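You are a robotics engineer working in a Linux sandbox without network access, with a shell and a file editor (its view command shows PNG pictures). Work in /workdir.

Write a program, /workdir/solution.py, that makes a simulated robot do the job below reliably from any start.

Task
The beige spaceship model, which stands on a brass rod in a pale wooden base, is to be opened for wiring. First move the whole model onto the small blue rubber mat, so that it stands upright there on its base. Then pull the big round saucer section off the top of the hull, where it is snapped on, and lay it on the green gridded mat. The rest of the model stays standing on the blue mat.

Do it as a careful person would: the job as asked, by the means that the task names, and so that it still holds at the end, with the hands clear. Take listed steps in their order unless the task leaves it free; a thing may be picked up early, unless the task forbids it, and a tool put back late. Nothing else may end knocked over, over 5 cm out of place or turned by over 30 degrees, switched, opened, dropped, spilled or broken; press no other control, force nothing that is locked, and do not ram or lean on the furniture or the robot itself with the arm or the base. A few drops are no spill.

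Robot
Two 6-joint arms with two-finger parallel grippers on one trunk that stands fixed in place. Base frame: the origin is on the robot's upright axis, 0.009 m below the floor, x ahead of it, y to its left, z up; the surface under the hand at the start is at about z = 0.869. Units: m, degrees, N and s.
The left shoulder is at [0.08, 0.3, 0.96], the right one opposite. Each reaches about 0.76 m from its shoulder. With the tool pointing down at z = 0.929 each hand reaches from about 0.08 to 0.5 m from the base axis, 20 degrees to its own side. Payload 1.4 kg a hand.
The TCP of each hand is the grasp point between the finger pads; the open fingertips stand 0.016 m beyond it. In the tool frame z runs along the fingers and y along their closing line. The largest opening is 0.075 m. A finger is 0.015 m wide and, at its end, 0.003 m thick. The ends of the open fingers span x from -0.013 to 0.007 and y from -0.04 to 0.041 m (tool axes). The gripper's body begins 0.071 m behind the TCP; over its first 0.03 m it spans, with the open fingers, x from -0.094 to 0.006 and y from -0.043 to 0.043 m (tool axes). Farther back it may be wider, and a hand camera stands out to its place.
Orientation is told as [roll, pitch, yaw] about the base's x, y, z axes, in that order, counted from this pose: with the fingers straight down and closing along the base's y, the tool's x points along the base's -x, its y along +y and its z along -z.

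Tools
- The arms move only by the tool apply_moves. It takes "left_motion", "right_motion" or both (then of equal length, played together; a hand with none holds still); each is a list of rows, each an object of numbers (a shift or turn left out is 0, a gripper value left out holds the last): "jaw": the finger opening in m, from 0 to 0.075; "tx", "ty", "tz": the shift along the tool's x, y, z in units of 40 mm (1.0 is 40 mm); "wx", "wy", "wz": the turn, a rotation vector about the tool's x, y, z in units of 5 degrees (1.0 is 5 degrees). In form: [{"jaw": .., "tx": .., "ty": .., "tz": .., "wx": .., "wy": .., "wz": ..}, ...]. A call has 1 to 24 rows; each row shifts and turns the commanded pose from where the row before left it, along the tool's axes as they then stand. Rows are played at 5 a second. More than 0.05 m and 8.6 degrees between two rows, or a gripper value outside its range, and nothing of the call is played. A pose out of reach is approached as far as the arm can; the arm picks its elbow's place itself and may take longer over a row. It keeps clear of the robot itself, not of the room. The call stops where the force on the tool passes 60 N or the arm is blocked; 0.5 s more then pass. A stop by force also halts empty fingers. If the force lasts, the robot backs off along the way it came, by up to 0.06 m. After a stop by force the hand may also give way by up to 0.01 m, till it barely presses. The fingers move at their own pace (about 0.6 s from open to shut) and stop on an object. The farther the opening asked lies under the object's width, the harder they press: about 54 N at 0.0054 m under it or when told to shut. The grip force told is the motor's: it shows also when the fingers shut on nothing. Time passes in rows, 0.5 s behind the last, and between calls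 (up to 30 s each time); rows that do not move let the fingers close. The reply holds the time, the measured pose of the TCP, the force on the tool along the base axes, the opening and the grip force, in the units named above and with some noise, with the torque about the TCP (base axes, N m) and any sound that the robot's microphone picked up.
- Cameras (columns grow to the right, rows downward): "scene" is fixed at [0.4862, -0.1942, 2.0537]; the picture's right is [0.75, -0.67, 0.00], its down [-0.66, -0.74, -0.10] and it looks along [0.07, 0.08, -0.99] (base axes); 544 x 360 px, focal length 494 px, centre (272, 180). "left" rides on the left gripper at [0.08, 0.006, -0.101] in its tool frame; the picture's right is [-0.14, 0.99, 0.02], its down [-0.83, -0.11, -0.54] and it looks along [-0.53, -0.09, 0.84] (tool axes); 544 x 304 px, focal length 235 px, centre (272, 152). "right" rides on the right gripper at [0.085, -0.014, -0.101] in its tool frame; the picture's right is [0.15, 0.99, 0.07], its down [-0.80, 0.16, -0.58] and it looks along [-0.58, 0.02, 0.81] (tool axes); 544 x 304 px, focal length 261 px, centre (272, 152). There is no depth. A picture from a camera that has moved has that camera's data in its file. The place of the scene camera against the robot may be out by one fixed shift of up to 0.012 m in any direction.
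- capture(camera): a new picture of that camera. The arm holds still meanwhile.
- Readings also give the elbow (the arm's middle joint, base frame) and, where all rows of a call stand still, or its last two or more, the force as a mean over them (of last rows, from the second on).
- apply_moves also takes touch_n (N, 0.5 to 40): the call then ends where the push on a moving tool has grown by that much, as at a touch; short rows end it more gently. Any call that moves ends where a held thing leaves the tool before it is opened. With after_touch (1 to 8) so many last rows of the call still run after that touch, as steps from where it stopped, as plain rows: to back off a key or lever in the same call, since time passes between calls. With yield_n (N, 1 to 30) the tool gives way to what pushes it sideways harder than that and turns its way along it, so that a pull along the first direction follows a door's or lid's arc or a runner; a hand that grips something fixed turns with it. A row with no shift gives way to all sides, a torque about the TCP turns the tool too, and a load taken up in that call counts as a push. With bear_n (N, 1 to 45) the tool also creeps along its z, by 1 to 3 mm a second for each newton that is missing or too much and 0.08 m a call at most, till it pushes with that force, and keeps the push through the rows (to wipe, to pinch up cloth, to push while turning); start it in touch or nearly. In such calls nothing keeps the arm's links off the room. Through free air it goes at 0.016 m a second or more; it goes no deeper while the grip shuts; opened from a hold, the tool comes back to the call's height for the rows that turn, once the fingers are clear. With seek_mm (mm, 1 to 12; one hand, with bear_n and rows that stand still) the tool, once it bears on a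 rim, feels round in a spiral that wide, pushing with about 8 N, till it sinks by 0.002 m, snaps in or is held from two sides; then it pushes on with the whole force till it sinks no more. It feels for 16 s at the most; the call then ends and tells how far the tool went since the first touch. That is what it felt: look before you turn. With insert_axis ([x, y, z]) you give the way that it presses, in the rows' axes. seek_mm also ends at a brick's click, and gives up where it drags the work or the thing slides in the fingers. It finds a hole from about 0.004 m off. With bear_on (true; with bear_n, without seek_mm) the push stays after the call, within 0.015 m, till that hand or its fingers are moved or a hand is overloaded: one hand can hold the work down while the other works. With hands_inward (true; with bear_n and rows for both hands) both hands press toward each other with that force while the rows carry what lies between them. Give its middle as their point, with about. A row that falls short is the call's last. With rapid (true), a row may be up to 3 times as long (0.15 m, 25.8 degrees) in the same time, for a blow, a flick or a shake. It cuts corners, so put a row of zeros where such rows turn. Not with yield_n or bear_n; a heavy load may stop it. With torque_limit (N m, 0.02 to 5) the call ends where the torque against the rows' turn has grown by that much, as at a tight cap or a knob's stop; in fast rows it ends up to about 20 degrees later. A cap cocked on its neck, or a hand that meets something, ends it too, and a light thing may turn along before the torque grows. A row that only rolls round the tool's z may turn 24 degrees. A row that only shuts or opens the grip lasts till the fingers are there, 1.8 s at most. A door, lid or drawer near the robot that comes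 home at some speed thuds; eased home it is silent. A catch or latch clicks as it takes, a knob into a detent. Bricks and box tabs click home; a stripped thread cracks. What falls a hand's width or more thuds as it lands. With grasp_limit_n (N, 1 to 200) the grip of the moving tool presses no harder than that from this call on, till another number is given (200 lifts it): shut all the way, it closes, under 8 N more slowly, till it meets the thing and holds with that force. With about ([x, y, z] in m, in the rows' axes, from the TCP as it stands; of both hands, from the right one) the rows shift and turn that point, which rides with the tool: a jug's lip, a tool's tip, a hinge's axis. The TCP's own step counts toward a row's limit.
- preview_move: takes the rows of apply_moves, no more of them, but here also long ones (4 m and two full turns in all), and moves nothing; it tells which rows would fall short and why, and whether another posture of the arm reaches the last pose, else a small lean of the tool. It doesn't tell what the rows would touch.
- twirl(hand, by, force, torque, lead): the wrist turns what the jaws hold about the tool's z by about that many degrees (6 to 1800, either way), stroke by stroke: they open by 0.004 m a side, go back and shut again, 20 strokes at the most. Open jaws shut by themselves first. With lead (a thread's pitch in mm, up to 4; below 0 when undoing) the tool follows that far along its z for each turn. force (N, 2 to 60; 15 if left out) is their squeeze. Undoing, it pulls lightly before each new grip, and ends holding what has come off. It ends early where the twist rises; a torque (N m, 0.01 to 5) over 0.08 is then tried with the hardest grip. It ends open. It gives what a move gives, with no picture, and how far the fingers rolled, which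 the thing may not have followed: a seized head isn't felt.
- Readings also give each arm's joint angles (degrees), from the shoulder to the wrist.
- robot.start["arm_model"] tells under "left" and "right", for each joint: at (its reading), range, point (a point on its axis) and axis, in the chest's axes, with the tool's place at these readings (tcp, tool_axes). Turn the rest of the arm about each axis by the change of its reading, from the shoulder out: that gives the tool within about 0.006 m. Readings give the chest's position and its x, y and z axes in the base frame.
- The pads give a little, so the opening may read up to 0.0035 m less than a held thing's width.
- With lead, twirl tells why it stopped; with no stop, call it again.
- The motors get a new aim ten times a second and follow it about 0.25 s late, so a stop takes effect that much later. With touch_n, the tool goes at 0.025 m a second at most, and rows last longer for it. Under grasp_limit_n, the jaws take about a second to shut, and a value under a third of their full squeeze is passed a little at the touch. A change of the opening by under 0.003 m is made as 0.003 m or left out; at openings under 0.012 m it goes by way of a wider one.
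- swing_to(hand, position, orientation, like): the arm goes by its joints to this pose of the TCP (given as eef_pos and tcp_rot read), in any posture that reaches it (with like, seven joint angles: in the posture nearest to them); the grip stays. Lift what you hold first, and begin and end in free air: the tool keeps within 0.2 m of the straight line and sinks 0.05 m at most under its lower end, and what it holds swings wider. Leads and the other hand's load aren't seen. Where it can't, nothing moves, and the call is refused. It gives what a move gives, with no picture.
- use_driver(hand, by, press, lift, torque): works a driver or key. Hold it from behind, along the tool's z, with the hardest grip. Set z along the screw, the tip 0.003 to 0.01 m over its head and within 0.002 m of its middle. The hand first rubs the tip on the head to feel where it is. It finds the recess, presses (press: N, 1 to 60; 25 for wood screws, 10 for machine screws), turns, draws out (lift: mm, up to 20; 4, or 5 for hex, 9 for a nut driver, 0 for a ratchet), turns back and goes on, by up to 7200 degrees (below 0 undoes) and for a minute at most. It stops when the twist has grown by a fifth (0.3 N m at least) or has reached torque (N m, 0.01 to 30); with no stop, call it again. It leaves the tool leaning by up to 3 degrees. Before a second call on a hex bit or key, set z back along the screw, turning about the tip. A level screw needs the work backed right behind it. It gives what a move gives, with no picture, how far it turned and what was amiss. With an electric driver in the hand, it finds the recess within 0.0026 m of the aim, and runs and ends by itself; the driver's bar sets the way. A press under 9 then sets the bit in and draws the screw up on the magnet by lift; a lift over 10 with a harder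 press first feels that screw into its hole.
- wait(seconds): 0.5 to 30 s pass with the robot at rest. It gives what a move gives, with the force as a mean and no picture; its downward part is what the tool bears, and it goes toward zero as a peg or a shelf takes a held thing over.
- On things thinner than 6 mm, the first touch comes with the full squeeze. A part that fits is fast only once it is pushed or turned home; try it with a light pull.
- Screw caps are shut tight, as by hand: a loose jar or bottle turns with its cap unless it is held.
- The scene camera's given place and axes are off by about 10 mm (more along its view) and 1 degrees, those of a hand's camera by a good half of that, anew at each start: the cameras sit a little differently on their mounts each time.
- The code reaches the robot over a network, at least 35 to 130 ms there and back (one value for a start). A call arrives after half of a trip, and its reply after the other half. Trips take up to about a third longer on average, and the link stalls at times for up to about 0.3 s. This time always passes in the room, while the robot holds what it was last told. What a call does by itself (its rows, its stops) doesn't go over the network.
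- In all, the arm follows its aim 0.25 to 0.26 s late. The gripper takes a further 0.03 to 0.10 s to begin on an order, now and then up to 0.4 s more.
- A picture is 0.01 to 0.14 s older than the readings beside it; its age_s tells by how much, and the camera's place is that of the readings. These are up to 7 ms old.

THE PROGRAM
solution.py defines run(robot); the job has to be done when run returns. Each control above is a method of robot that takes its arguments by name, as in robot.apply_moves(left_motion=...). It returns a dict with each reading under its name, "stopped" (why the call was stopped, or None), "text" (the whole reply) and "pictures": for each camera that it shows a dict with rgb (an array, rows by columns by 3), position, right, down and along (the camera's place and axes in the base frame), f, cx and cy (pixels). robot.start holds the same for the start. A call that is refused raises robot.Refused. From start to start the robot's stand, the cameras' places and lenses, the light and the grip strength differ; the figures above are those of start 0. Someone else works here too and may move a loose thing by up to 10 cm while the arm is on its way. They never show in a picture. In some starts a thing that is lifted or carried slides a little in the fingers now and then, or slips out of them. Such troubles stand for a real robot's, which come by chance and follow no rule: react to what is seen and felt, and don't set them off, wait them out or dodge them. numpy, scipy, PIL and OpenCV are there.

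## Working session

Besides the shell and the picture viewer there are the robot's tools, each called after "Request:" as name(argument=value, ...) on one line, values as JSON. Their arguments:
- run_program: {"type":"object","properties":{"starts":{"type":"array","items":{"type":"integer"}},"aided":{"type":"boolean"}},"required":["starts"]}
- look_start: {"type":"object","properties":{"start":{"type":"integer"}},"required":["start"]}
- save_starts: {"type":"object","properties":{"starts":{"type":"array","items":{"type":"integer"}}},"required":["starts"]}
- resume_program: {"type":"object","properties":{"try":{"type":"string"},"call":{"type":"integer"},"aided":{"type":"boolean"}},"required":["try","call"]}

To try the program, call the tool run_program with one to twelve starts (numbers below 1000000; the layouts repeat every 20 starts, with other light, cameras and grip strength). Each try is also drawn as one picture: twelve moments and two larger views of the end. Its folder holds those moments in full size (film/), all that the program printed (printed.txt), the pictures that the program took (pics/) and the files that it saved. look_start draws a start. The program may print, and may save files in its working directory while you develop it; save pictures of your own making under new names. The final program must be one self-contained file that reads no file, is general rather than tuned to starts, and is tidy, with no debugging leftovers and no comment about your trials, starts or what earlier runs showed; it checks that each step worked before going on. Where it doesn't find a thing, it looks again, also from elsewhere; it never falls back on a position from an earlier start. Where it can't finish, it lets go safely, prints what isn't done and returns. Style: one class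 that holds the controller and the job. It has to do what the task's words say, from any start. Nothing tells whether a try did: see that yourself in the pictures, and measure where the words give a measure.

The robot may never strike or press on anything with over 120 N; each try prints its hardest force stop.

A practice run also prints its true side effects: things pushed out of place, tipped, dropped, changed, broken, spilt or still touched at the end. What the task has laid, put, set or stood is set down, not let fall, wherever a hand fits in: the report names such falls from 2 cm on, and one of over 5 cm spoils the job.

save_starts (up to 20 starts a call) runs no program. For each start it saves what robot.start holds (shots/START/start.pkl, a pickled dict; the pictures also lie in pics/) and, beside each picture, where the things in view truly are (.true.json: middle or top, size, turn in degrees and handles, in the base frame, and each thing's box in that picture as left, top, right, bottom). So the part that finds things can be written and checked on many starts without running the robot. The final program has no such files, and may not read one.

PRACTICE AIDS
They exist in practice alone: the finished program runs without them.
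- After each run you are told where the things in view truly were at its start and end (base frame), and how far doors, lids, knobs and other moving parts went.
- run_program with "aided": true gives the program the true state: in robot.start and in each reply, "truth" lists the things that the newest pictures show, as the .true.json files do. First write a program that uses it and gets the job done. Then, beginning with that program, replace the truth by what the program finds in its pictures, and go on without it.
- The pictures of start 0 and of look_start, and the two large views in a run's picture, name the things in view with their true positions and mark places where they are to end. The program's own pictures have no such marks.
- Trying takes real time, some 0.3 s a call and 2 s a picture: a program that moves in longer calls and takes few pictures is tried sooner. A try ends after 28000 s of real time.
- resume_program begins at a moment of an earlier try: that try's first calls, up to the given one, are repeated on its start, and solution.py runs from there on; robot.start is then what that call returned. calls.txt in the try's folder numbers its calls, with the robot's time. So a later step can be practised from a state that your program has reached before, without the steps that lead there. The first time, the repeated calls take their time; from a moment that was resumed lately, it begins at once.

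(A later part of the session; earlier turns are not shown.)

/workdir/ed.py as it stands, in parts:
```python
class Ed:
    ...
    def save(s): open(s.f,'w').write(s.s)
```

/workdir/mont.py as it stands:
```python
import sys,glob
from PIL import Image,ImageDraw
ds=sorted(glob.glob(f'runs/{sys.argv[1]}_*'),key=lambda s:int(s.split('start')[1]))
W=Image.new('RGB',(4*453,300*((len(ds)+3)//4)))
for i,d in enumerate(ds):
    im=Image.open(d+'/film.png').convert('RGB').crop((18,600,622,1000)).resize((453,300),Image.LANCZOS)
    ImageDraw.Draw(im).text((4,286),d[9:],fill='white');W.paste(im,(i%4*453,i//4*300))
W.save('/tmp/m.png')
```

View /tmp/m.png

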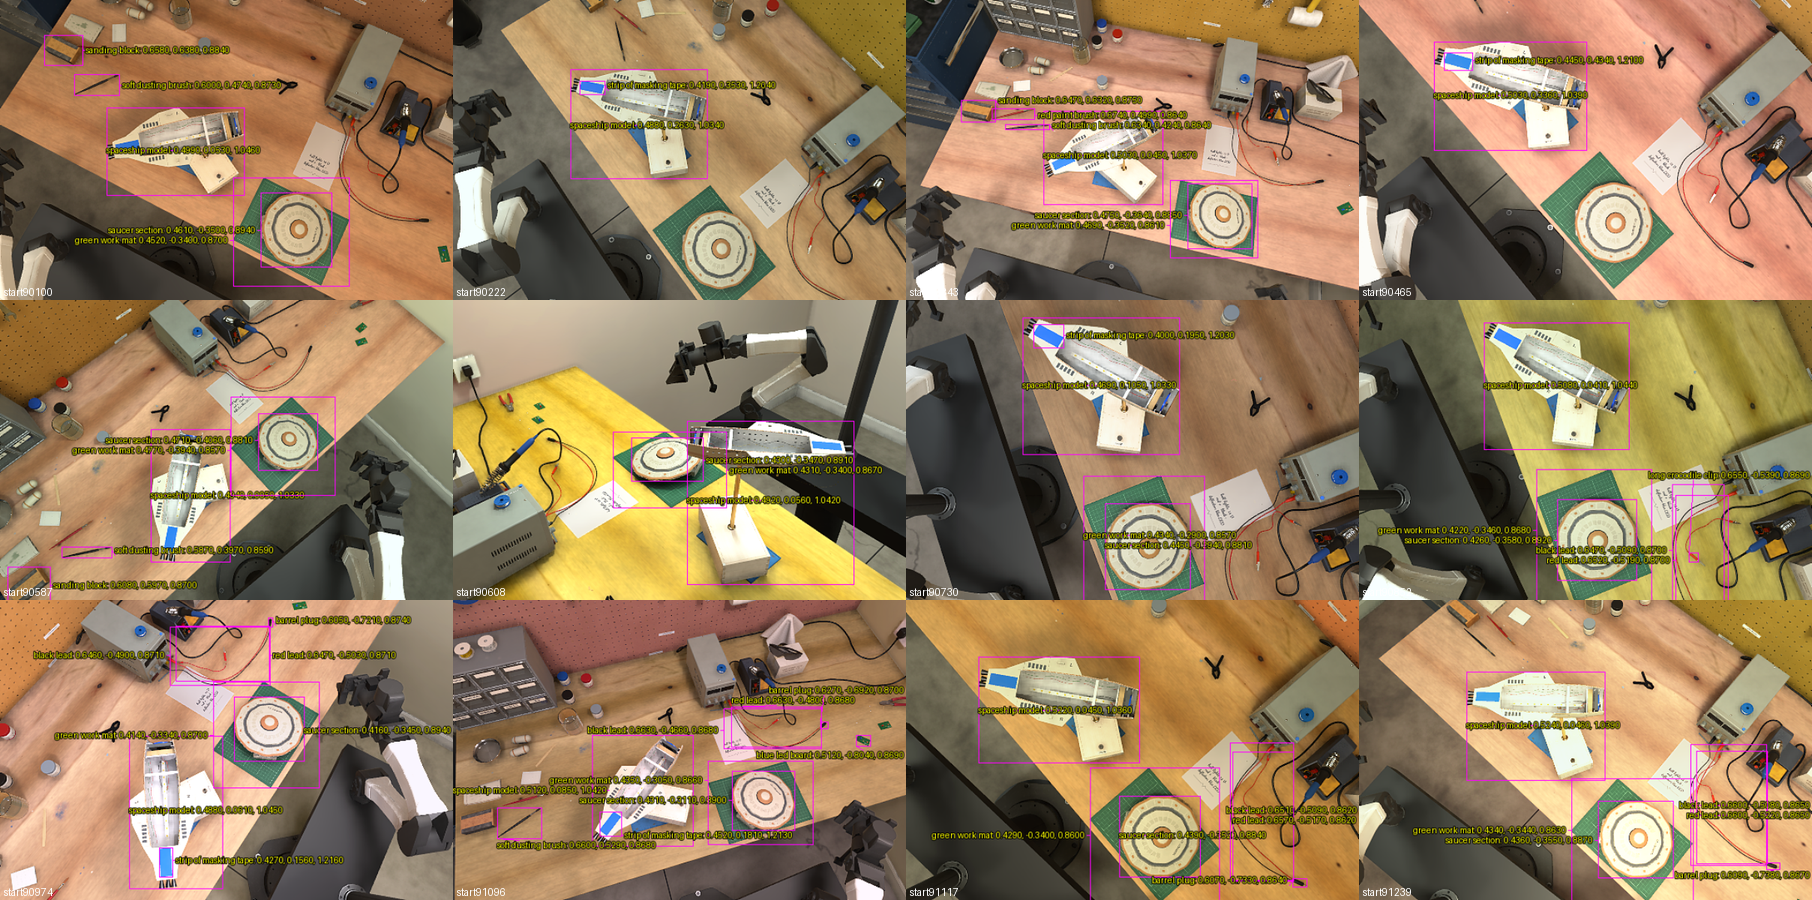

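View /workdir/runs/053_start90465/film.png

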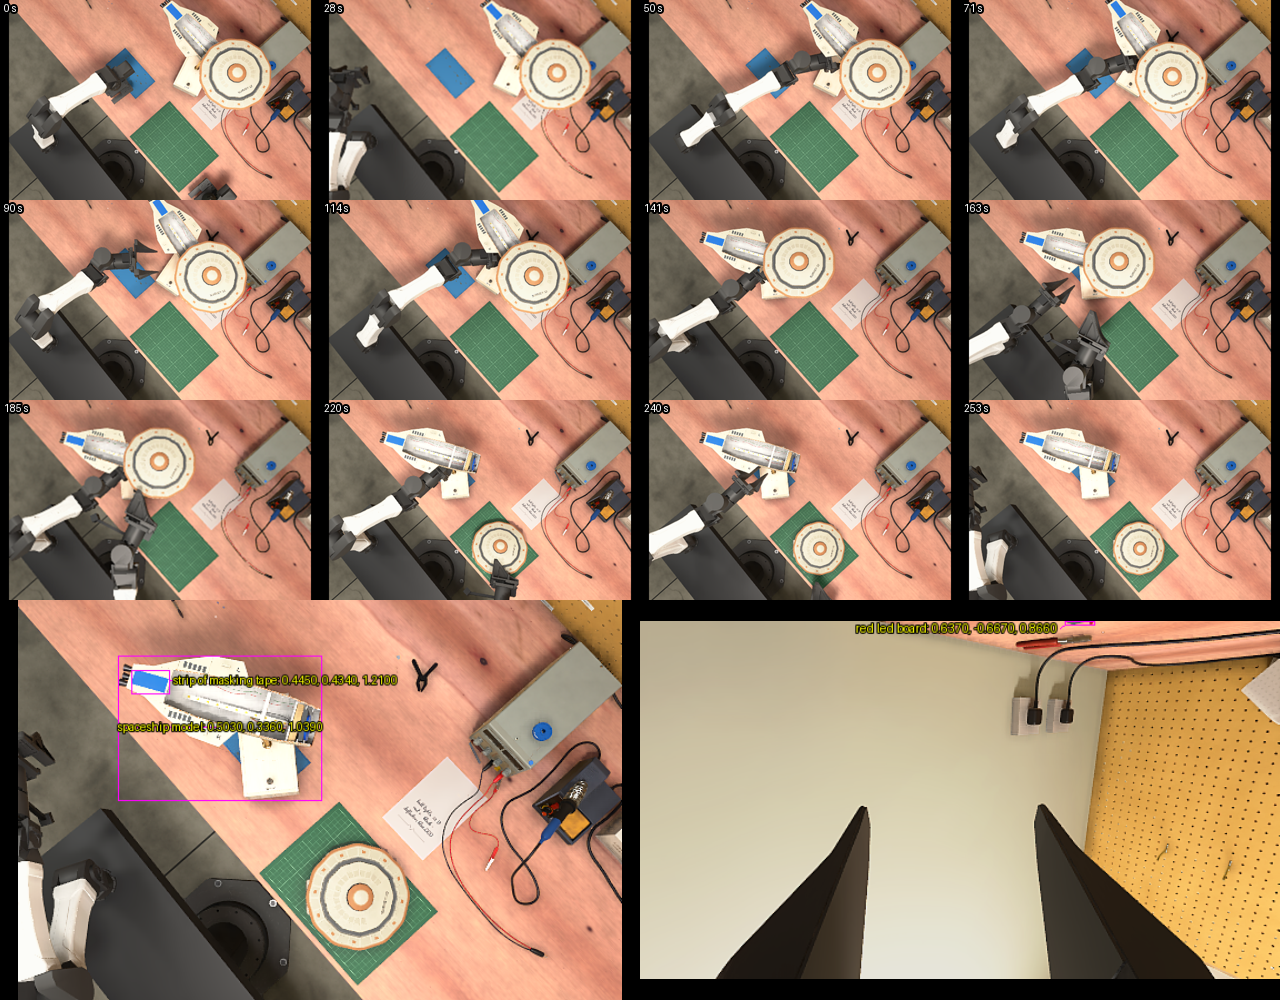

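Request:
run_program(starts=[123401,234504,345606,456709,567811,678913,789015,890118,901207,412302,523410,634519])

```text
start 123401: the program ran to its end; ended at 267 s after 175 calls; force stops 0; side effects: none; picture: runs/054_start123401/film.png
truly, at the start (base frame, m): spaceship model middle [0.73, 0.219, 1.032], turned -84.0 degrees; soldering mat top [0.497, 0.322, 0.862], turned -78.0 degrees; silicone soldering mat middle [0.497, 0.322, 0.862], turned -84.0 degrees; green work mat middle [0.466, -0.054, 0.861], turned -84.0 degrees; barrel plug middle [0.725, -0.4, 0.865], turned -149.0 degrees; blue led board middle [0.663, -0.518, 0.865], turned -62.0 degrees; black lead middle [0.719, -0.171, 0.863]; red lead middle [0.73, -0.174, 0.864]; wiring note middle [0.732, -0.017, 0.86], its own corners [[0.624, 0.036, 0.86], [0.64, -0.093, 0.86], [0.839, -0.069, 0.86], [0.823, 0.06, 0.86]], 100% lying open; red clip lead middle [0.821, -0.165, 0.863]; red led board middle [0.68, -0.644, 0.865], turned -84.0 degrees
truly, at the end (base frame, m): spaceship model middle [0.47, 0.346, 1.037], turned -50.0 degrees; strip of masking tape middle [0.404, 0.438, 1.207], turned -50.0 degrees; blue led board middle [0.663, -0.518, 0.865], turned -62.0 degrees
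truly, parts that move: fine current knob turns from 0 (shut) to 300 (open) degrees: 0 at the start, 0 to 0 on the way, 0 at the end; current knob turns from 0 (shut) to 300 (open) degrees: 150 at the start, 150 to 150 on the way, 150 at the end; fine voltage knob turns from 0 (shut) to 300 (open) degrees: 0 at the start, 0 to 0 on the way, 0 at the end; voltage knob turns from 0 (shut) to 300 (open) degrees: 0 at the start, 0 to 0 on the way, 0 at the end; clamp lever turns from 0 (shut) to 42 (open) degrees: -0 at the start, -0 to -0 on the way, -0 at the end
Done.

start 234504: the program ran to its end; ended at 186 s after 130 calls; force stops 0; side effects: none; picture: runs/054_start234504/film.png
truly, at the start (base frame, m): spaceship model middle [0.754, 0.206, 1.028], turned -85.0 degrees; soldering mat top [0.522, 0.311, 0.858], turned -79.0 degrees; silicone soldering mat middle [0.522, 0.311, 0.858], turned -85.0 degrees; green work mat middle [0.488, -0.064, 0.857], turned -85.0 degrees; red lead middle [0.743, -0.194, 0.859]; black lead middle [0.739, -0.18, 0.859]; barrel plug middle [0.743, -0.413, 0.861], turned -150.0 degrees; long crocodile clip middle [0.781, -0.237, 0.858], turned -145.0 degrees; wiring note middle [0.753, -0.03, 0.856], its own corners [[0.646, 0.023, 0.856], [0.661, -0.106, 0.856], [0.86, -0.083, 0.856], [0.845, 0.046, 0.856]], 100% lying open
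truly, at the end (base frame, m): spaceship model middle [0.502, 0.341, 1.033], turned -64.0 degrees; strip of masking tape middle [0.46, 0.446, 1.203], turned -64.0 degrees; fine yellow wire middle [0.471, 0.42, 1.111]; fine enamelled wire middle [0.485, 0.317, 1.037]; deflector dish middle [0.574, 0.211, 1.181], turned -70.0 degrees; blue led board middle [0.643, -0.575, 0.86], turned -130.0 degrees; silicone soldering mat middle [0.522, 0.311, 0.858], turned -85.0 degrees
truly, parts that move: heat dial turns from 0 (shut) to 270 (open) degrees: 0 at the start, 0 to 0 on the way, 0 at the end; fine current knob turns from 0 (shut) to 300 (open) degrees: 0 at the start, 0 to 0 on the way, 0 at the end; current knob turns from 0 (shut) to 300 (open) degrees: 150 at the start, 150 to 150 on the way, 150 at the end; fine voltage knob turns from 0 (shut) to 300 (open) degrees: 0 at the start, 0 to 0 on the way, 0 at the end; voltage knob turns from 0 (shut) to 300 (open) degrees: 0 at the start, 0 to 0 on the way, 0 at the end; power button slides from 0 (shut) to 4 (open) mm: -0 at the start, -0 to -0 on the way, -0 at the end; clamp lever turns from 0 (shut) to 42 (open) degrees: -0 at the start, -0 to -0 on the way, -0 at the end
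Done.

start 345606: the program ran to its end; ended at 202 s after 123 calls; force stops 0; side effects: none; picture: runs/054_start345606/film.png
truly, at the start (base frame, m): spaceship model middle [0.716, 0.096, 1.033], turned -91.0 degrees; soldering mat top [0.497, 0.226, 0.863], turned -85.0 degrees; silicone soldering mat middle [0.497, 0.226, 0.862], turned -91.0 degrees; green work mat middle [0.422, -0.143, 0.861], turned -91.0 degrees; black lead middle [0.66, -0.29, 0.863]; red lead middle [0.662, -0.3, 0.863]; barrel plug middle [0.639, -0.517, 0.866], turned -156.0 degrees; wiring note middle [0.69, -0.138, 0.86], its own corners [[0.589, -0.073, 0.86], [0.59, -0.203, 0.86], [0.79, -0.202, 0.86], [0.789, -0.072, 0.86]], 100% lying open; red clip lead middle [0.735, -0.246, 0.861]; blue led board middle [0.575, -0.653, 0.865], turned -47.0 degrees; soft dusting brush middle [0.556, 0.679, 0.864], turned -91.0 degrees; soldering iron cord middle [0.818, -0.302, 0.898]; soldering iron middle [0.842, -0.297, 1.008], turned -91.0 degrees; red paint brush middle [0.689, 0.644, 0.864], turned -94.0 degrees
truly, at the end (base frame, m): spaceship model middle [0.473, 0.254, 1.037], turned -51.0 degrees; strip of masking tape middle [0.407, 0.346, 1.208], turned -51.0 degrees; blue led board middle [0.575, -0.653, 0.865], turned -47.0 degrees; barrel plug middle [0.639, -0.517, 0.866], turned -156.0 degrees; red led board middle [0.565, -0.755, 0.865], turned -91.0 degrees; green work mat middle [0.422, -0.143, 0.861], turned -91.0 degrees; soft dusting brush middle [0.556, 0.679, 0.864], turned -91.0 degrees; saucer section middle [0.439, -0.137, 0.885], turned -31.0 degrees
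truly, parts that move: fine current knob turns from 0 (shut) to 300 (open) degrees: 0 at the start, 0 to 0 on the way, 0 at the end; current knob turns from 0 (shut) to 300 (open) degrees: 150 at the start, 150 to 150 on the way, 150 at the end; fine voltage knob turns from 0 (shut) to 300 (open) degrees: 0 at the start, 0 to 0 on the way, 0 at the end; voltage knob turns from 0 (shut) to 300 (open) degrees: 0 at the start, 0 to 0 on the way, 0 at the end; power button slides from 0 (shut) to 4 (open) mm: -0 at the start, -0 to -0 on the way, -0 at the end; clamp lever turns from 0 (shut) to 42 (open) degrees: -0 at the start, -0 to -0 on the way, -0 at the end
Done.

start 456709: the program ran to its end; ended at 218 s after 133 calls; force stops 0; side effects: none; picture: runs/054_start456709/film.png
truly, at the start (base frame, m): spaceship model middle [0.707, 0.184, 1.024], turned -89.0 degrees; soldering mat top [0.484, 0.306, 0.855], turned -83.0 degrees; silicone soldering mat middle [0.484, 0.306, 0.854], turned -89.0 degrees; green work mat middle [0.421, -0.066, 0.853], turned -89.0 degrees; black lead middle [0.661, -0.213, 0.856]; barrel plug middle [0.65, -0.432, 0.857], turned -154.0 degrees; red lead middle [0.67, -0.212, 0.855]; long clip jaw middle [0.673, -0.221, 0.858], turned to -0.0 degrees (shut 0.0, open 22.0); long crocodile clip middle [0.671, -0.21, 0.854], turned -78.0 degrees; red clip lead middle [0.728, -0.142, 0.853]; wiring note middle [0.689, -0.051, 0.852], its own corners [[0.586, 0.01, 0.852], [0.591, -0.12, 0.852], [0.791, -0.112, 0.852], [0.786, 0.018, 0.852]], 100% lying open; soldering iron cord middle [0.819, -0.209, 0.89]; strip of masking tape middle [0.712, 0.297, 1.195], turned -89.0 degrees
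truly, at the end (base frame, m): spaceship model middle [0.458, 0.337, 1.029], turned -50.0 degrees; strip of masking tape middle [0.391, 0.428, 1.2], turned -50.0 degrees
truly, parts that move: long clip jaw turns from 0 (shut) to 22 (open) degrees: -0 at the start, -0 to -0 on the way, -0 at the end; heat dial turns from 0 (shut) to 270 (open) degrees: 0 at the start, 0 to 0 on the way, 0 at the end; fine current knob turns from 0 (shut) to 300 (open) degrees: 0 at the start, 0 to 0 on the way, 0 at the end; current knob turns from 0 (shut) to 300 (open) degrees: 150 at the start, 150 to 150 on the way, 150 at the end; fine voltage knob turns from 0 (shut) to 300 (open) degrees: 0 at the start, 0 to 0 on the way, 0 at the end; voltage knob turns from 0 (shut) to 300 (open) degrees: 0 at the start, 0 to 0 on the way, 0 at the end; power button slides from 0 (shut) to 4 (open) mm: -0 at the start, -0 to -0 on the way, -0 at the end; clamp lever turns from 0 (shut) to 42 (open) degrees: -0 at the start, -0 to -0 on the way, -0 at the end
Done.

start 567811: the program ran to its end; ended at 263 s after 174 calls; force stops 0; side effects: none; picture: runs/054_start567811/film.png
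truly, at the start (base frame, m): spaceship model middle [0.752, -0.1, 1.025], turned -96.0 degrees; soldering mat top [0.546, 0.049, 0.855], turned -90.0 degrees; green work mat middle [0.437, -0.311, 0.854], turned -96.0 degrees; silicone soldering mat middle [0.546, 0.049, 0.854], turned -96.0 degrees; soft dusting brush middle [0.659, 0.45, 0.856], turned -61.0 degrees; wiring note middle [0.704, -0.331, 0.852], its own corners [[0.61, -0.257, 0.852], [0.598, -0.387, 0.852], [0.797, -0.405, 0.852], [0.809, -0.275, 0.852]], 100% lying open; black lead middle [0.665, -0.474, 0.855]; red lead middle [0.667, -0.488, 0.855]; red clip lead middle [0.737, -0.451, 0.853]; red paint brush middle [0.738, 0.447, 0.856], turned -44.0 degrees; long crocodile clip middle [0.698, -0.533, 0.855], turned -62.0 degrees
truly, at the end (base frame, m): spaceship model middle [0.526, 0.076, 1.029], turned -56.0 degrees; saucer section middle [0.436, -0.325, 0.878], turned -61.0 degrees; green work mat middle [0.437, -0.311, 0.854], turned -96.0 degrees; blue led board middle [0.477, -0.829, 0.857], turned -106.0 degrees; strip of masking tape middle [0.47, 0.174, 1.2], turned -56.0 degrees; barrel plug middle [0.616, -0.704, 0.858], turned -162.0 degrees
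truly, parts that move: fine current knob turns from 0 (shut) to 300 (open) degrees: 0 at the start, 0 to 0 on the way, 0 at the end; current knob turns from 0 (shut) to 300 (open) degrees: 150 at the start, 150 to 150 on the way, 150 at the end; fine voltage knob turns from 0 (shut) to 300 (open) degrees: 0 at the start, 0 to 0 on the way, 0 at the end; voltage knob turns from 0 (shut) to 300 (open) degrees: 0 at the start, 0 to 0 on the way, 0 at the end; clamp lever turns from 0 (shut) to 42 (open) degrees: -0 at the start, -0 to -0 on the way, -0 at the end; power button slides from 0 (shut) to 4 (open) mm: -0 at the start, -0 to -0 on the way, -0 at the end
Done.

start 678913: the program ran to its end; ended at 195 s after 124 calls; force stops 0; side effects: none; picture: runs/054_start678913/film.png
truly, at the start (base frame, m): spaceship model middle [0.705, 0.13, 1.025], turned -92.0 degrees; soldering mat top [0.488, 0.263, 0.856], turned -86.0 degrees; silicone soldering mat middle [0.488, 0.263, 0.855], turned -92.0 degrees; green work mat middle [0.408, -0.105, 0.854], turned -92.0 degrees; red lead middle [0.65, -0.262, 0.856]; black lead middle [0.648, -0.249, 0.856]; long clip jaw middle [0.66, -0.286, 0.86], turned to -0.0 degrees (shut 0.0, open 22.0); long crocodile clip middle [0.663, -0.273, 0.855], turned -102.0 degrees; wiring note middle [0.675, -0.103, 0.853], its own corners [[0.576, -0.038, 0.853], [0.575, -0.168, 0.853], [0.775, -0.169, 0.853], [0.776, -0.039, 0.853]], 100% lying open; red clip lead middle [0.728, -0.209, 0.854]; soldering iron cord middle [0.791, -0.278, 0.892]; soldering iron middle [0.825, -0.265, 1.001], turned -92.0 degrees; heat dial middle [0.835, -0.268, 0.892], turned to 0.0 degrees (shut 0.0, open 270.0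); red paint brush middle [0.666, 0.66, 0.857], turned -80.0 degrees; strip of masking tape middle [0.715, 0.243, 1.196], turned -92.0 degrees
truly, at the end (base frame, m): spaceship model middle [0.466, 0.293, 1.03], turned -51.0 degrees; strip of masking tape middle [0.399, 0.385, 1.201], turned -51.0 degrees; fine enamelled wire middle [0.455, 0.265, 1.035]
truly, parts that move: long clip jaw turns from 0 (shut) to 22 (open) degrees: -0 at the start, -0 to -0 on the way, -0 at the end; heat dial turns from 0 (shut) to 270 (open) degrees: 0 at the start, 0 to 0 on the way, 0 at the end; fine current knob turns from 0 (shut) to 300 (open) degrees: 0 at the start, 0 to 0 on the way, 0 at the end; current knob turns from 0 (shut) to 300 (open) degrees: 150 at the start, 150 to 150 on the way, 150 at the end; fine voltage knob turns from 0 (shut) to 300 (open) degrees: 0 at the start, 0 to 0 on the way, 0 at the end; voltage knob turns from 0 (shut) to 300 (open) degrees: 0 at the start, 0 to 0 on the way, 0 at the end; power button slides from 0 (shut) to 4 (open) mm: -0 at the start, -0 to -0 on the way, -0 at the end; clamp lever turns from 0 (shut) to 42 (open) degrees: -0 at the start, -0 to -0 on the way, -0 at the end
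Done.

start 789015: the program ran to its end; ended at 198 s after 125 calls; force stops 0; side effects: none; picture: runs/054_start789015/film.png
truly, at the start (base frame, m): spaceship model middle [0.735, -0.141, 1.03], turned -87.0 degrees; soldering mat top [0.507, -0.028, 0.86], turned -81.0 degrees; green work mat middle [0.459, -0.401, 0.859], turned -87.0 degrees; silicone soldering mat middle [0.507, -0.028, 0.859], turned -87.0 degrees; wiring note middle [0.726, -0.376, 0.857], its own corners [[0.621, -0.319, 0.857], [0.631, -0.449, 0.857], [0.831, -0.434, 0.857], [0.821, -0.304, 0.857]], 100% lying open; sanding block middle [0.601, 0.589, 0.872], turned -87.0 degrees; black lead middle [0.707, -0.53, 0.861]; red lead middle [0.71, -0.541, 0.861]; wooden stirring stick middle [0.791, 0.306, 0.858], turned -72.0 degrees; long crocodile clip middle [0.721, -0.592, 0.86], turned -115.0 degrees; red clip lead middle [0.786, -0.504, 0.861]
truly, at the end (base frame, m): spaceship model middle [0.474, -0.001, 1.034], turned -47.0 degrees; saucer section middle [0.454, -0.416, 0.883], turned -76.0 degrees; green work mat middle [0.46, -0.401, 0.859], turned -87.0 degrees
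truly, parts that move: fine current knob turns from 0 (shut) to 300 (open) degrees: 0 at the start, 0 to 0 on the way, 0 at the end; current knob turns from 0 (shut) to 300 (open) degrees: 150 at the start, 150 to 150 on the way, 150 at the end; power button slides from 0 (shut) to 4 (open) mm: -0 at the start, -0 to -0 on the way, -0 at the end; fine voltage knob turns from 0 (shut) to 300 (open) degrees: 0 at the start, 0 to 0 on the way, 0 at the end; voltage knob turns from 0 (shut) to 300 (open) degrees: 0 at the start, 0 to 0 on the way, 0 at the end; clamp lever turns from 0 (shut) to 42 (open) degrees: -0 at the start, -0 to -0 on the way, -0 at the end
Done.

start 890118: the program ran to its end; ended at 255 s after 170 calls; force stops 0; side effects: none; picture: runs/054_start890118/film.png
truly, at the start (base frame, m): spaceship model middle [0.756, -0.095, 1.027], turned -95.0 degrees; soldering mat top [0.547, 0.05, 0.857], turned -89.0 degrees; green work mat middle [0.447, -0.313, 0.856], turned -95.0 degrees; silicone soldering mat middle [0.547, 0.05, 0.856], turned -95.0 degrees; soft dusting brush middle [0.651, 0.478, 0.858], turned -150.0 degrees; wiring note middle [0.714, -0.327, 0.854], its own corners [[0.619, -0.255, 0.854], [0.61, -0.385, 0.854], [0.81, -0.398, 0.854], [0.818, -0.268, 0.854]], 100% lying open; black lead middle [0.671, -0.482, 0.858]; red lead middle [0.675, -0.487, 0.858]; long crocodile clip middle [0.674, -0.493, 0.857], turned -99.0 degrees; long clip jaw middle [0.672, -0.506, 0.861], turned to -0.0 degrees (shut 0.0, open 22.0); red paint brush middle [0.771, 0.482, 0.858], turned -103.0 degrees
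truly, at the end (base frame, m): spaceship model middle [0.525, 0.08, 1.031], turned -58.0 degrees; saucer section middle [0.448, -0.324, 0.88], turned -61.0 degrees; green work mat middle [0.447, -0.313, 0.856], turned -95.0 degrees; soft dusting brush middle [0.651, 0.478, 0.858], turned -150.0 degrees; strip of masking tape middle [0.472, 0.18, 1.202], turned -58.0 degrees; long clip jaw middle [0.672, -0.506, 0.861], turned to -0.0 degrees (shut 0.0, open 22.0); black lead middle [0.671, -0.482, 0.858]; barrel plug middle [0.636, -0.702, 0.86], turned -160.0 degrees; red lead middle [0.675, -0.487, 0.858]; long crocodile clip middle [0.674, -0.493, 0.857], turned -99.0 degrees; blue led board middle [0.527, -0.839, 0.859], turned -119.0 degrees
truly, parts that move: long clip jaw turns from 0 (shut) to 22 (open) degrees: -0 at the start, -0 to -0 on the way, -0 at the end; fine current knob turns from 0 (shut) to 300 (open) degrees: 0 at the start, 0 to 0 on the way, 0 at the end; current knob turns from 0 (shut) to 300 (open) degrees: 150 at the start, 150 to 150 on the way, 150 at the end; fine voltage knob turns from 0 (shut) to 300 (open) degrees: 0 at the start, 0 to 0 on the way, 0 at the end; voltage knob turns from 0 (shut) to 300 (open) degrees: 0 at the start, 0 to 0 on the way, 0 at the end; power button slides from 0 (shut) to 4 (open) mm: -0 at the start, -0 to -0 on the way, -0 at the end; earth terminal turns from 0 (shut) to 360 (open) degrees: 0 at the start, 0 to 0 on the way, 0 at the end; clamp lever turns from 0 (shut) to 42 (open) degrees: -0 at the start, -0 to -0 on the way, -0 at the end
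Done.

start 901207: the program ran to its end; ended at 219 s after 134 calls; force stops 0; side effects: none; picture: runs/054_start901207/film.png
truly, at the start (base frame, m): spaceship model middle [0.749, -0.131, 1.028], turned -86.0 degrees; soldering mat top [0.521, -0.02, 0.859], turned -80.0 degrees; green work mat middle [0.477, -0.394, 0.857], turned -86.0 degrees; soft dusting brush middle [0.587, 0.397, 0.859], turned -116.0 degrees; red paint brush middle [0.669, 0.411, 0.859], turned -92.0 degrees; silicone soldering mat middle [0.521, -0.02, 0.858], turned -86.0 degrees; wiring note middle [0.743, -0.367, 0.856], its own corners [[0.637, -0.311, 0.856], [0.649, -0.44, 0.856], [0.848, -0.423, 0.856], [0.837, -0.293, 0.856]], 100% lying open; sanding block middle [0.608, 0.597, 0.87], turned -86.0 degrees; ribbed paint test plate middle [0.763, 0.441, 0.858], turned -128.0 degrees; black lead middle [0.725, -0.521, 0.859]; red lead middle [0.729, -0.531, 0.859]; hull cover middle [0.718, 0.595, 0.86], turned -86.0 degrees; wooden stirring stick middle [0.84, 0.374, 0.856], turned -21.0 degrees
truly, at the end (base frame, m): spaceship model middle [0.488, 0.01, 1.033], turned -49.0 degrees; saucer section middle [0.488, -0.412, 0.881], turned -72.0 degrees; green work mat middle [0.477, -0.394, 0.857], turned -86.0 degrees; soft dusting brush middle [0.587, 0.397, 0.859], turned -116.0 degrees; sanding block middle [0.608, 0.597, 0.87], turned -86.0 degrees
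truly, parts that move: current knob turns from 0 (shut) to 300 (open) degrees: 150 at the start, 150 to 150 on the way, 150 at the end; fine voltage knob turns from 0 (shut) to 300 (open) degrees: 0 at the start, 0 to 0 on the way, 0 at the end; voltage knob turns from 0 (shut) to 300 (open) degrees: 0 at the start, 0 to 0 on the way, 0 at the end; clamp lever turns from 0 (shut) to 42 (open) degrees: -0 at the start, -0 to -0 on the way, -0 at the end
Done.

start 412302: the program ran to its end; ended at 214 s after 140 calls; force stops 0; side effects: none; picture: runs/054_start412302/film.png
truly, at the start (base frame, m): spaceship model middle [0.736, 0.116, 1.029], turned -89.0 degrees; soldering mat top [0.513, 0.239, 0.859], turned -83.0 degrees; silicone soldering mat middle [0.513, 0.239, 0.858], turned -89.0 degrees; green work mat middle [0.449, -0.133, 0.858], turned -89.0 degrees; black lead middle [0.689, -0.276, 0.859]; red lead middle [0.692, -0.289, 0.859]; barrel plug middle [0.677, -0.5, 0.862], turned -152.0 degrees; wiring note middle [0.717, -0.119, 0.856], its own corners [[0.615, -0.057, 0.856], [0.619, -0.187, 0.856], [0.819, -0.18, 0.856], [0.814, -0.051, 0.856]], 100% lying open; blue led board middle [0.631, -0.595, 0.861], turned -64.0 degrees; soft dusting brush middle [0.624, 0.635, 0.86], turned -113.0 degrees; soldering iron cord middle [0.843, -0.286, 0.895]
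truly, at the end (base frame, m): spaceship model middle [0.482, 0.267, 1.034], turned -49.0 degrees; strip of masking tape middle [0.413, 0.357, 1.204], turned -49.0 degrees; blue led board middle [0.631, -0.595, 0.861], turned -64.0 degrees; red led board middle [0.61, -0.74, 0.861], turned -89.0 degrees
truly, parts that move: fine current knob turns from 0 (shut) to 300 (open) degrees: 0 at the start, 0 to 0 on the way, 0 at the end; current knob turns from 0 (shut) to 300 (open) degrees: 150 at the start, 150 to 150 on the way, 150 at the end; fine voltage knob turns from 0 (shut) to 300 (open) degrees: 0 at the start, 0 to 0 on the way, 0 at the end; voltage knob turns from 0 (shut) to 300 (open) degrees: 0 at the start, 0 to 0 on the way, 0 at the end; clamp lever turns from 0 (shut) to 42 (open) degrees: -0 at the start, -0 to -0 on the way, -0 at the end
Done.

start 523410: the program ran to its end; ended at 207 s after 128 calls; force stops 0; side effects: none; picture: runs/054_start523410/film.png
truly, at the start (base frame, m): spaceship model middle [0.718, -0.039, 1.028], turned -88.0 degrees; soldering mat top [0.494, 0.082, 0.858], turned -82.0 degrees; green work mat middle [0.434, -0.29, 0.857], turned -88.0 degrees; silicone soldering mat middle [0.494, 0.082, 0.858], turned -88.0 degrees; soft dusting brush middle [0.555, 0.521, 0.859], turned -52.0 degrees; wiring note middle [0.701, -0.273, 0.856], its own corners [[0.598, -0.213, 0.856], [0.604, -0.343, 0.856], [0.804, -0.334, 0.856], [0.798, -0.204, 0.856]], 100% lying open; black lead middle [0.677, -0.427, 0.859]; red lead middle [0.68, -0.437, 0.859]; long crocodile clip middle [0.707, -0.439, 0.857], turned -114.0 degrees; red paint brush middle [0.648, 0.563, 0.859], turned -96.0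 degrees; red clip lead middle [0.775, -0.368, 0.858]; ribbed paint test plate middle [0.733, 0.531, 0.858], turned -81.0 degrees
truly, at the end (base frame, m): spaceship model middle [0.469, 0.107, 1.033], turned -48.0 degrees; saucer section middle [0.44, -0.305, 0.881], turned -57.0 degrees; green work mat middle [0.434, -0.29, 0.857], turned -88.0 degrees; soft dusting brush middle [0.555, 0.521, 0.859], turned -52.0 degrees; strip of masking tape middle [0.399, 0.195, 1.203], turned -48.0 degrees; red paint brush middle [0.648, 0.563, 0.859], turned -96.0 degrees; blue led board middle [0.558, -0.81, 0.86], turned -74.0 degrees
truly, parts that move: fine current knob turns from 0 (shut) to 300 (open) degrees: 0 at the start, 0 to 0 on the way, 0 at the end; current knob turns from 0 (shut) to 300 (open) degrees: 150 at the start, 150 to 150 on the way, 150 at the end; fine voltage knob turns from 0 (shut) to 300 (open) degrees: 0 at the start, 0 to 0 on the way, 0 at the end; voltage knob turns from 0 (shut) to 300 (open) degrees: 0 at the start, 0 to 0 on the way, 0 at the end; power button slides from 0 (shut) to 4 (open) mm: -0 at the start, -0 to -0 on the way, -0 at the end; clamp lever turns from 0 (shut) to 42 (open) degrees: -0 at the start, -0 to -0 on the way, -0 at the end
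Done.

start 634519: the program ran to its end; ended at 203 s after 126 calls; force stops 0; side effects: none; picture: runs/054_start634519/film.png
truly, at the start (base frame, m): spaceship model middle [0.751, -0.136, 1.034], turned -97.0 degrees; soldering mat top [0.546, 0.016, 0.865], turned -91.0 degrees; green work mat middle [0.434, -0.344, 0.863], turned -97.0 degrees; wiring note middle [0.7, -0.366, 0.862], its own corners [[0.607, -0.291, 0.862], [0.594, -0.421, 0.862], [0.793, -0.44, 0.862], [0.806, -0.311, 0.862]], 100% lying open; silicone soldering mat middle [0.546, 0.016, 0.864], turned -97.0 degrees; black lead middle [0.66, -0.508, 0.865]; soft dusting brush middle [0.689, 0.484, 0.866], turned -98.0 degrees; red lead middle [0.66, -0.522, 0.865]; red clip lead middle [0.735, -0.443, 0.865]; red paint brush middle [0.774, 0.454, 0.866], turned -104.0 degrees
truly, at the end (base frame, m): spaceship model middle [0.525, 0.045, 1.039], turned -56.0 degrees; saucer section middle [0.433, -0.351, 0.887], turned -66.0 degrees; green work mat middle [0.434, -0.344, 0.863], turned -97.0 degrees; black lead middle [0.66, -0.508, 0.865]; red lead middle [0.66, -0.522, 0.865]; barrel plug middle [0.61, -0.738, 0.867], turned -163.0 degrees
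truly, parts that move: clamp lever turns from 0 (shut) to 42 (open) degrees: -0 at the start, -0 to -0 on the way, -0 at the end; fine current knob turns from 0 (shut) to 300 (open) degrees: 0 at the start, 0 to 0 on the way, 0 at the end; current knob turns from 0 (shut) to 300 (open) degrees: 150 at the start, 150 to 150 on the way, 150 at the end; fine voltage knob turns from 0 (shut) to 300 (open) degrees: 0 at the start, 0 to 0 on the way, 0 at the end; voltage knob turns from 0 (shut) to 300 (open) degrees: 0 at the start, 0 to 0 on the way, 0 at the end
Done.
```

```bash
cd /workdir && python3 mont.py 054; cmp main.py solution.py && echo same; python3 - <<'E'
from PIL import Image
ims=[Image.open(f'runs/054_start{s}/film.png').crop((0,0,1280,600)) for s in (123401,567811,890118)]
W=Image.new('RGB',(1280,1800))
for i,im in enumerate(ims): W.paste(im,(0,600*i))
W.save('/tmp/f.png')
E
for d in runs/053_* runs/054_*; do echo $d $(wc -l < $d/calls.txt) $(cat $d/printed.txt); done
```

```text
same
runs/053_start90100 135 Done.
runs/053_start90222 132 Done.
runs/053_start90343 125 Done.
runs/053_start90465 169 Done.
runs/053_start90587 124 Done.
runs/053_start90608 121 Done.
runs/053_start90730 131 Done.
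runs/053_start90852 127 Done.
runs/053_start90974 127 Done.
runs/053_start91096 133 Done.
runs/053_start91117 124 Done.
runs/053_start91239 143 Done.
runs/054_start123401 175 Done.
runs/054_start234504 130 Done.
runs/054_start345606 123 Done.
runs/054_start412302 140 Done.
runs/054_start456709 133 Done.
runs/054_start523410 128 Done.
runs/054_start567811 174 Done.
runs/054_start634519 126 Done.
runs/054_start678913 124 Done.
runs/054_start789015 125 Done.
runs/054_start890118 170 Done.
runs/054_start901207 134 Done.
```

View /tmp/m.png

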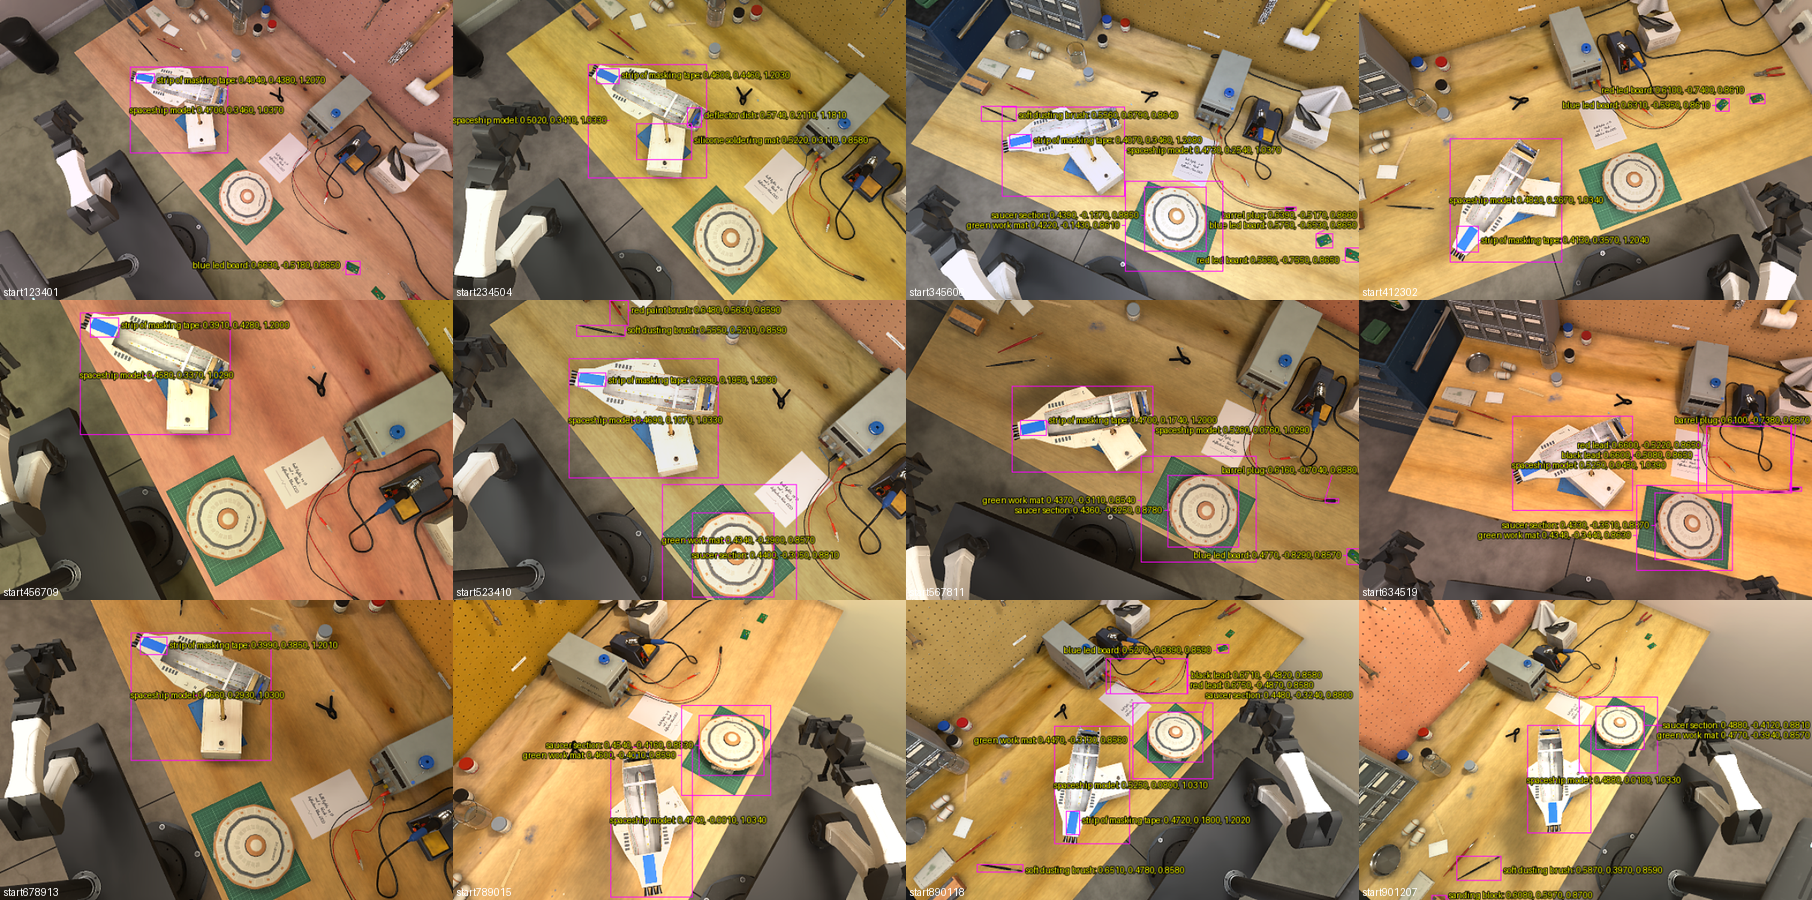

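View /tmp/f.png

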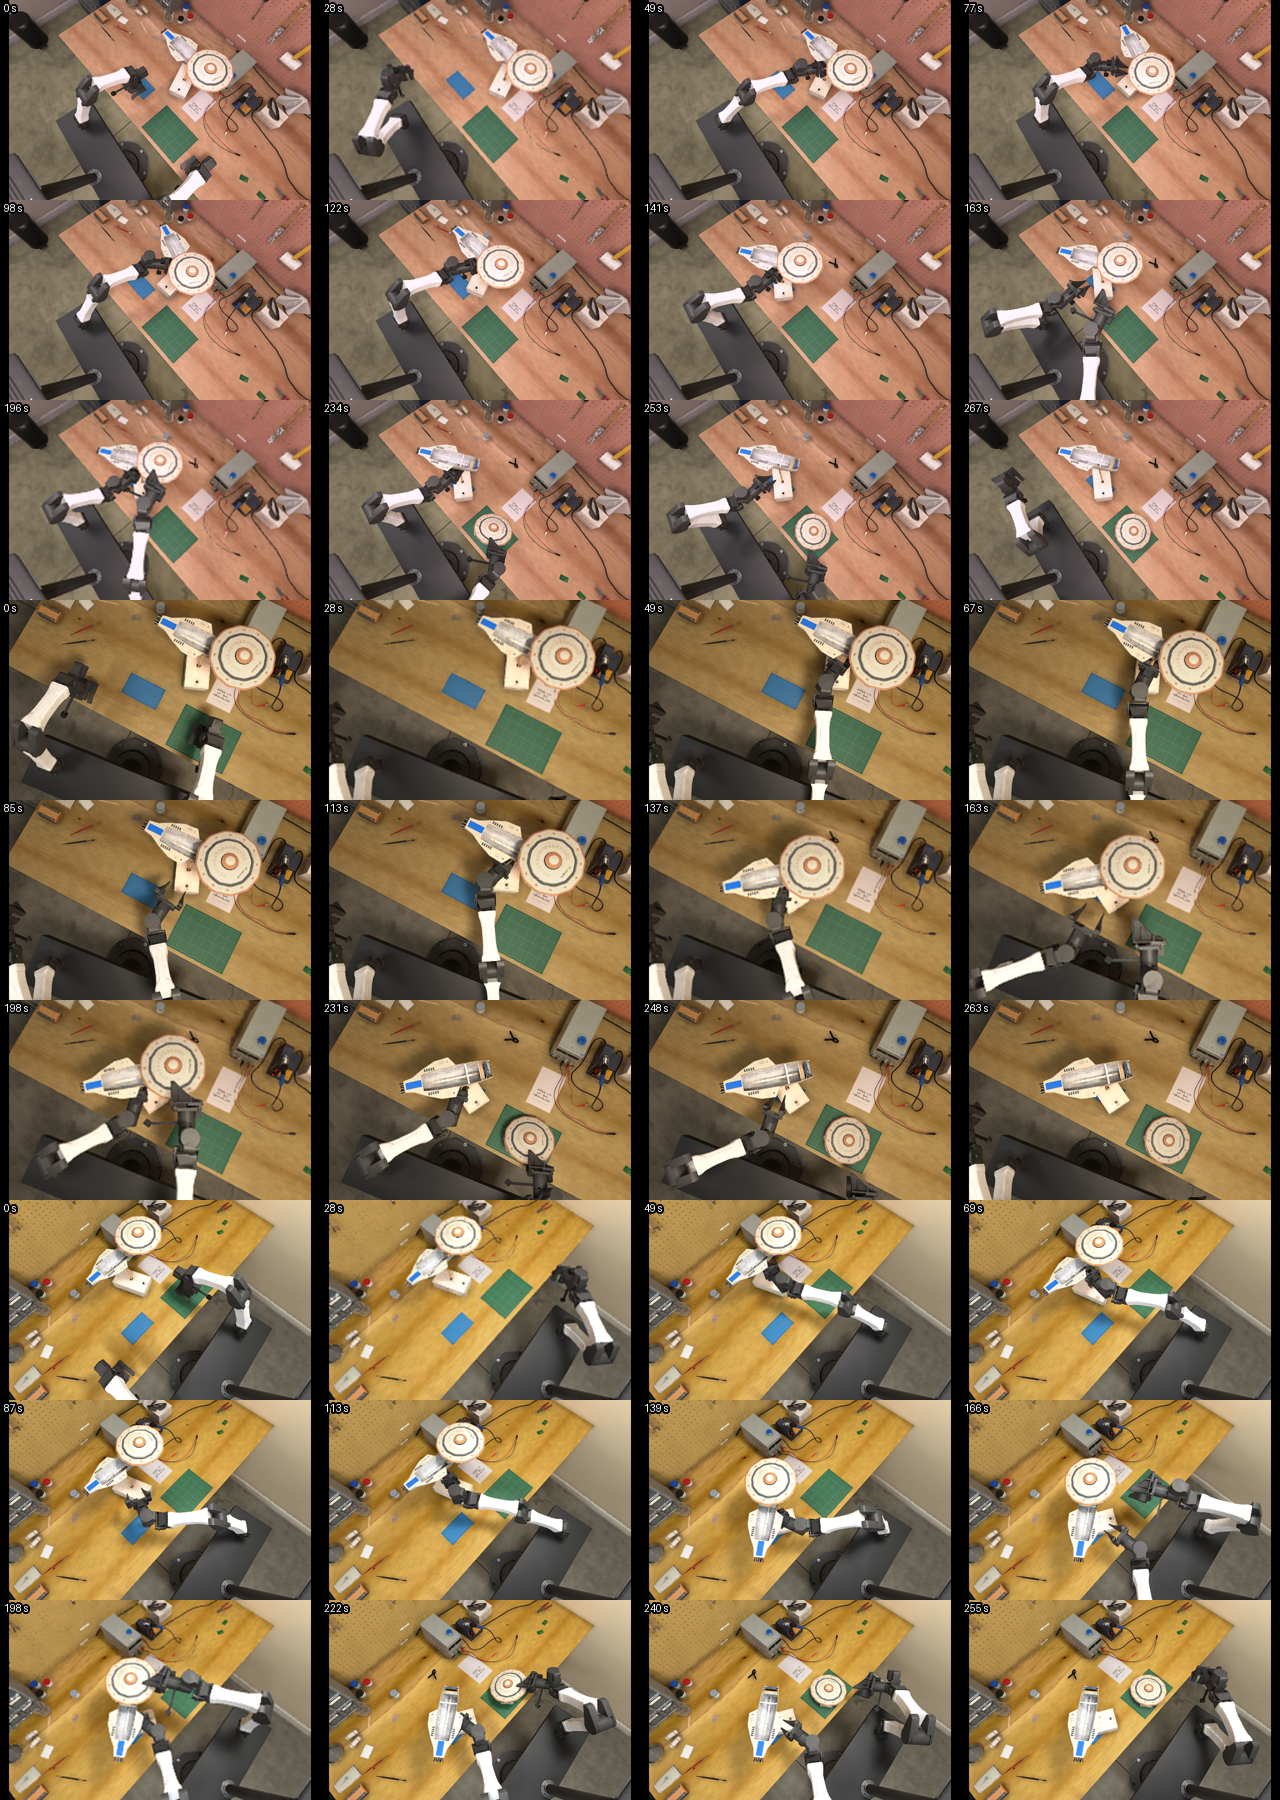

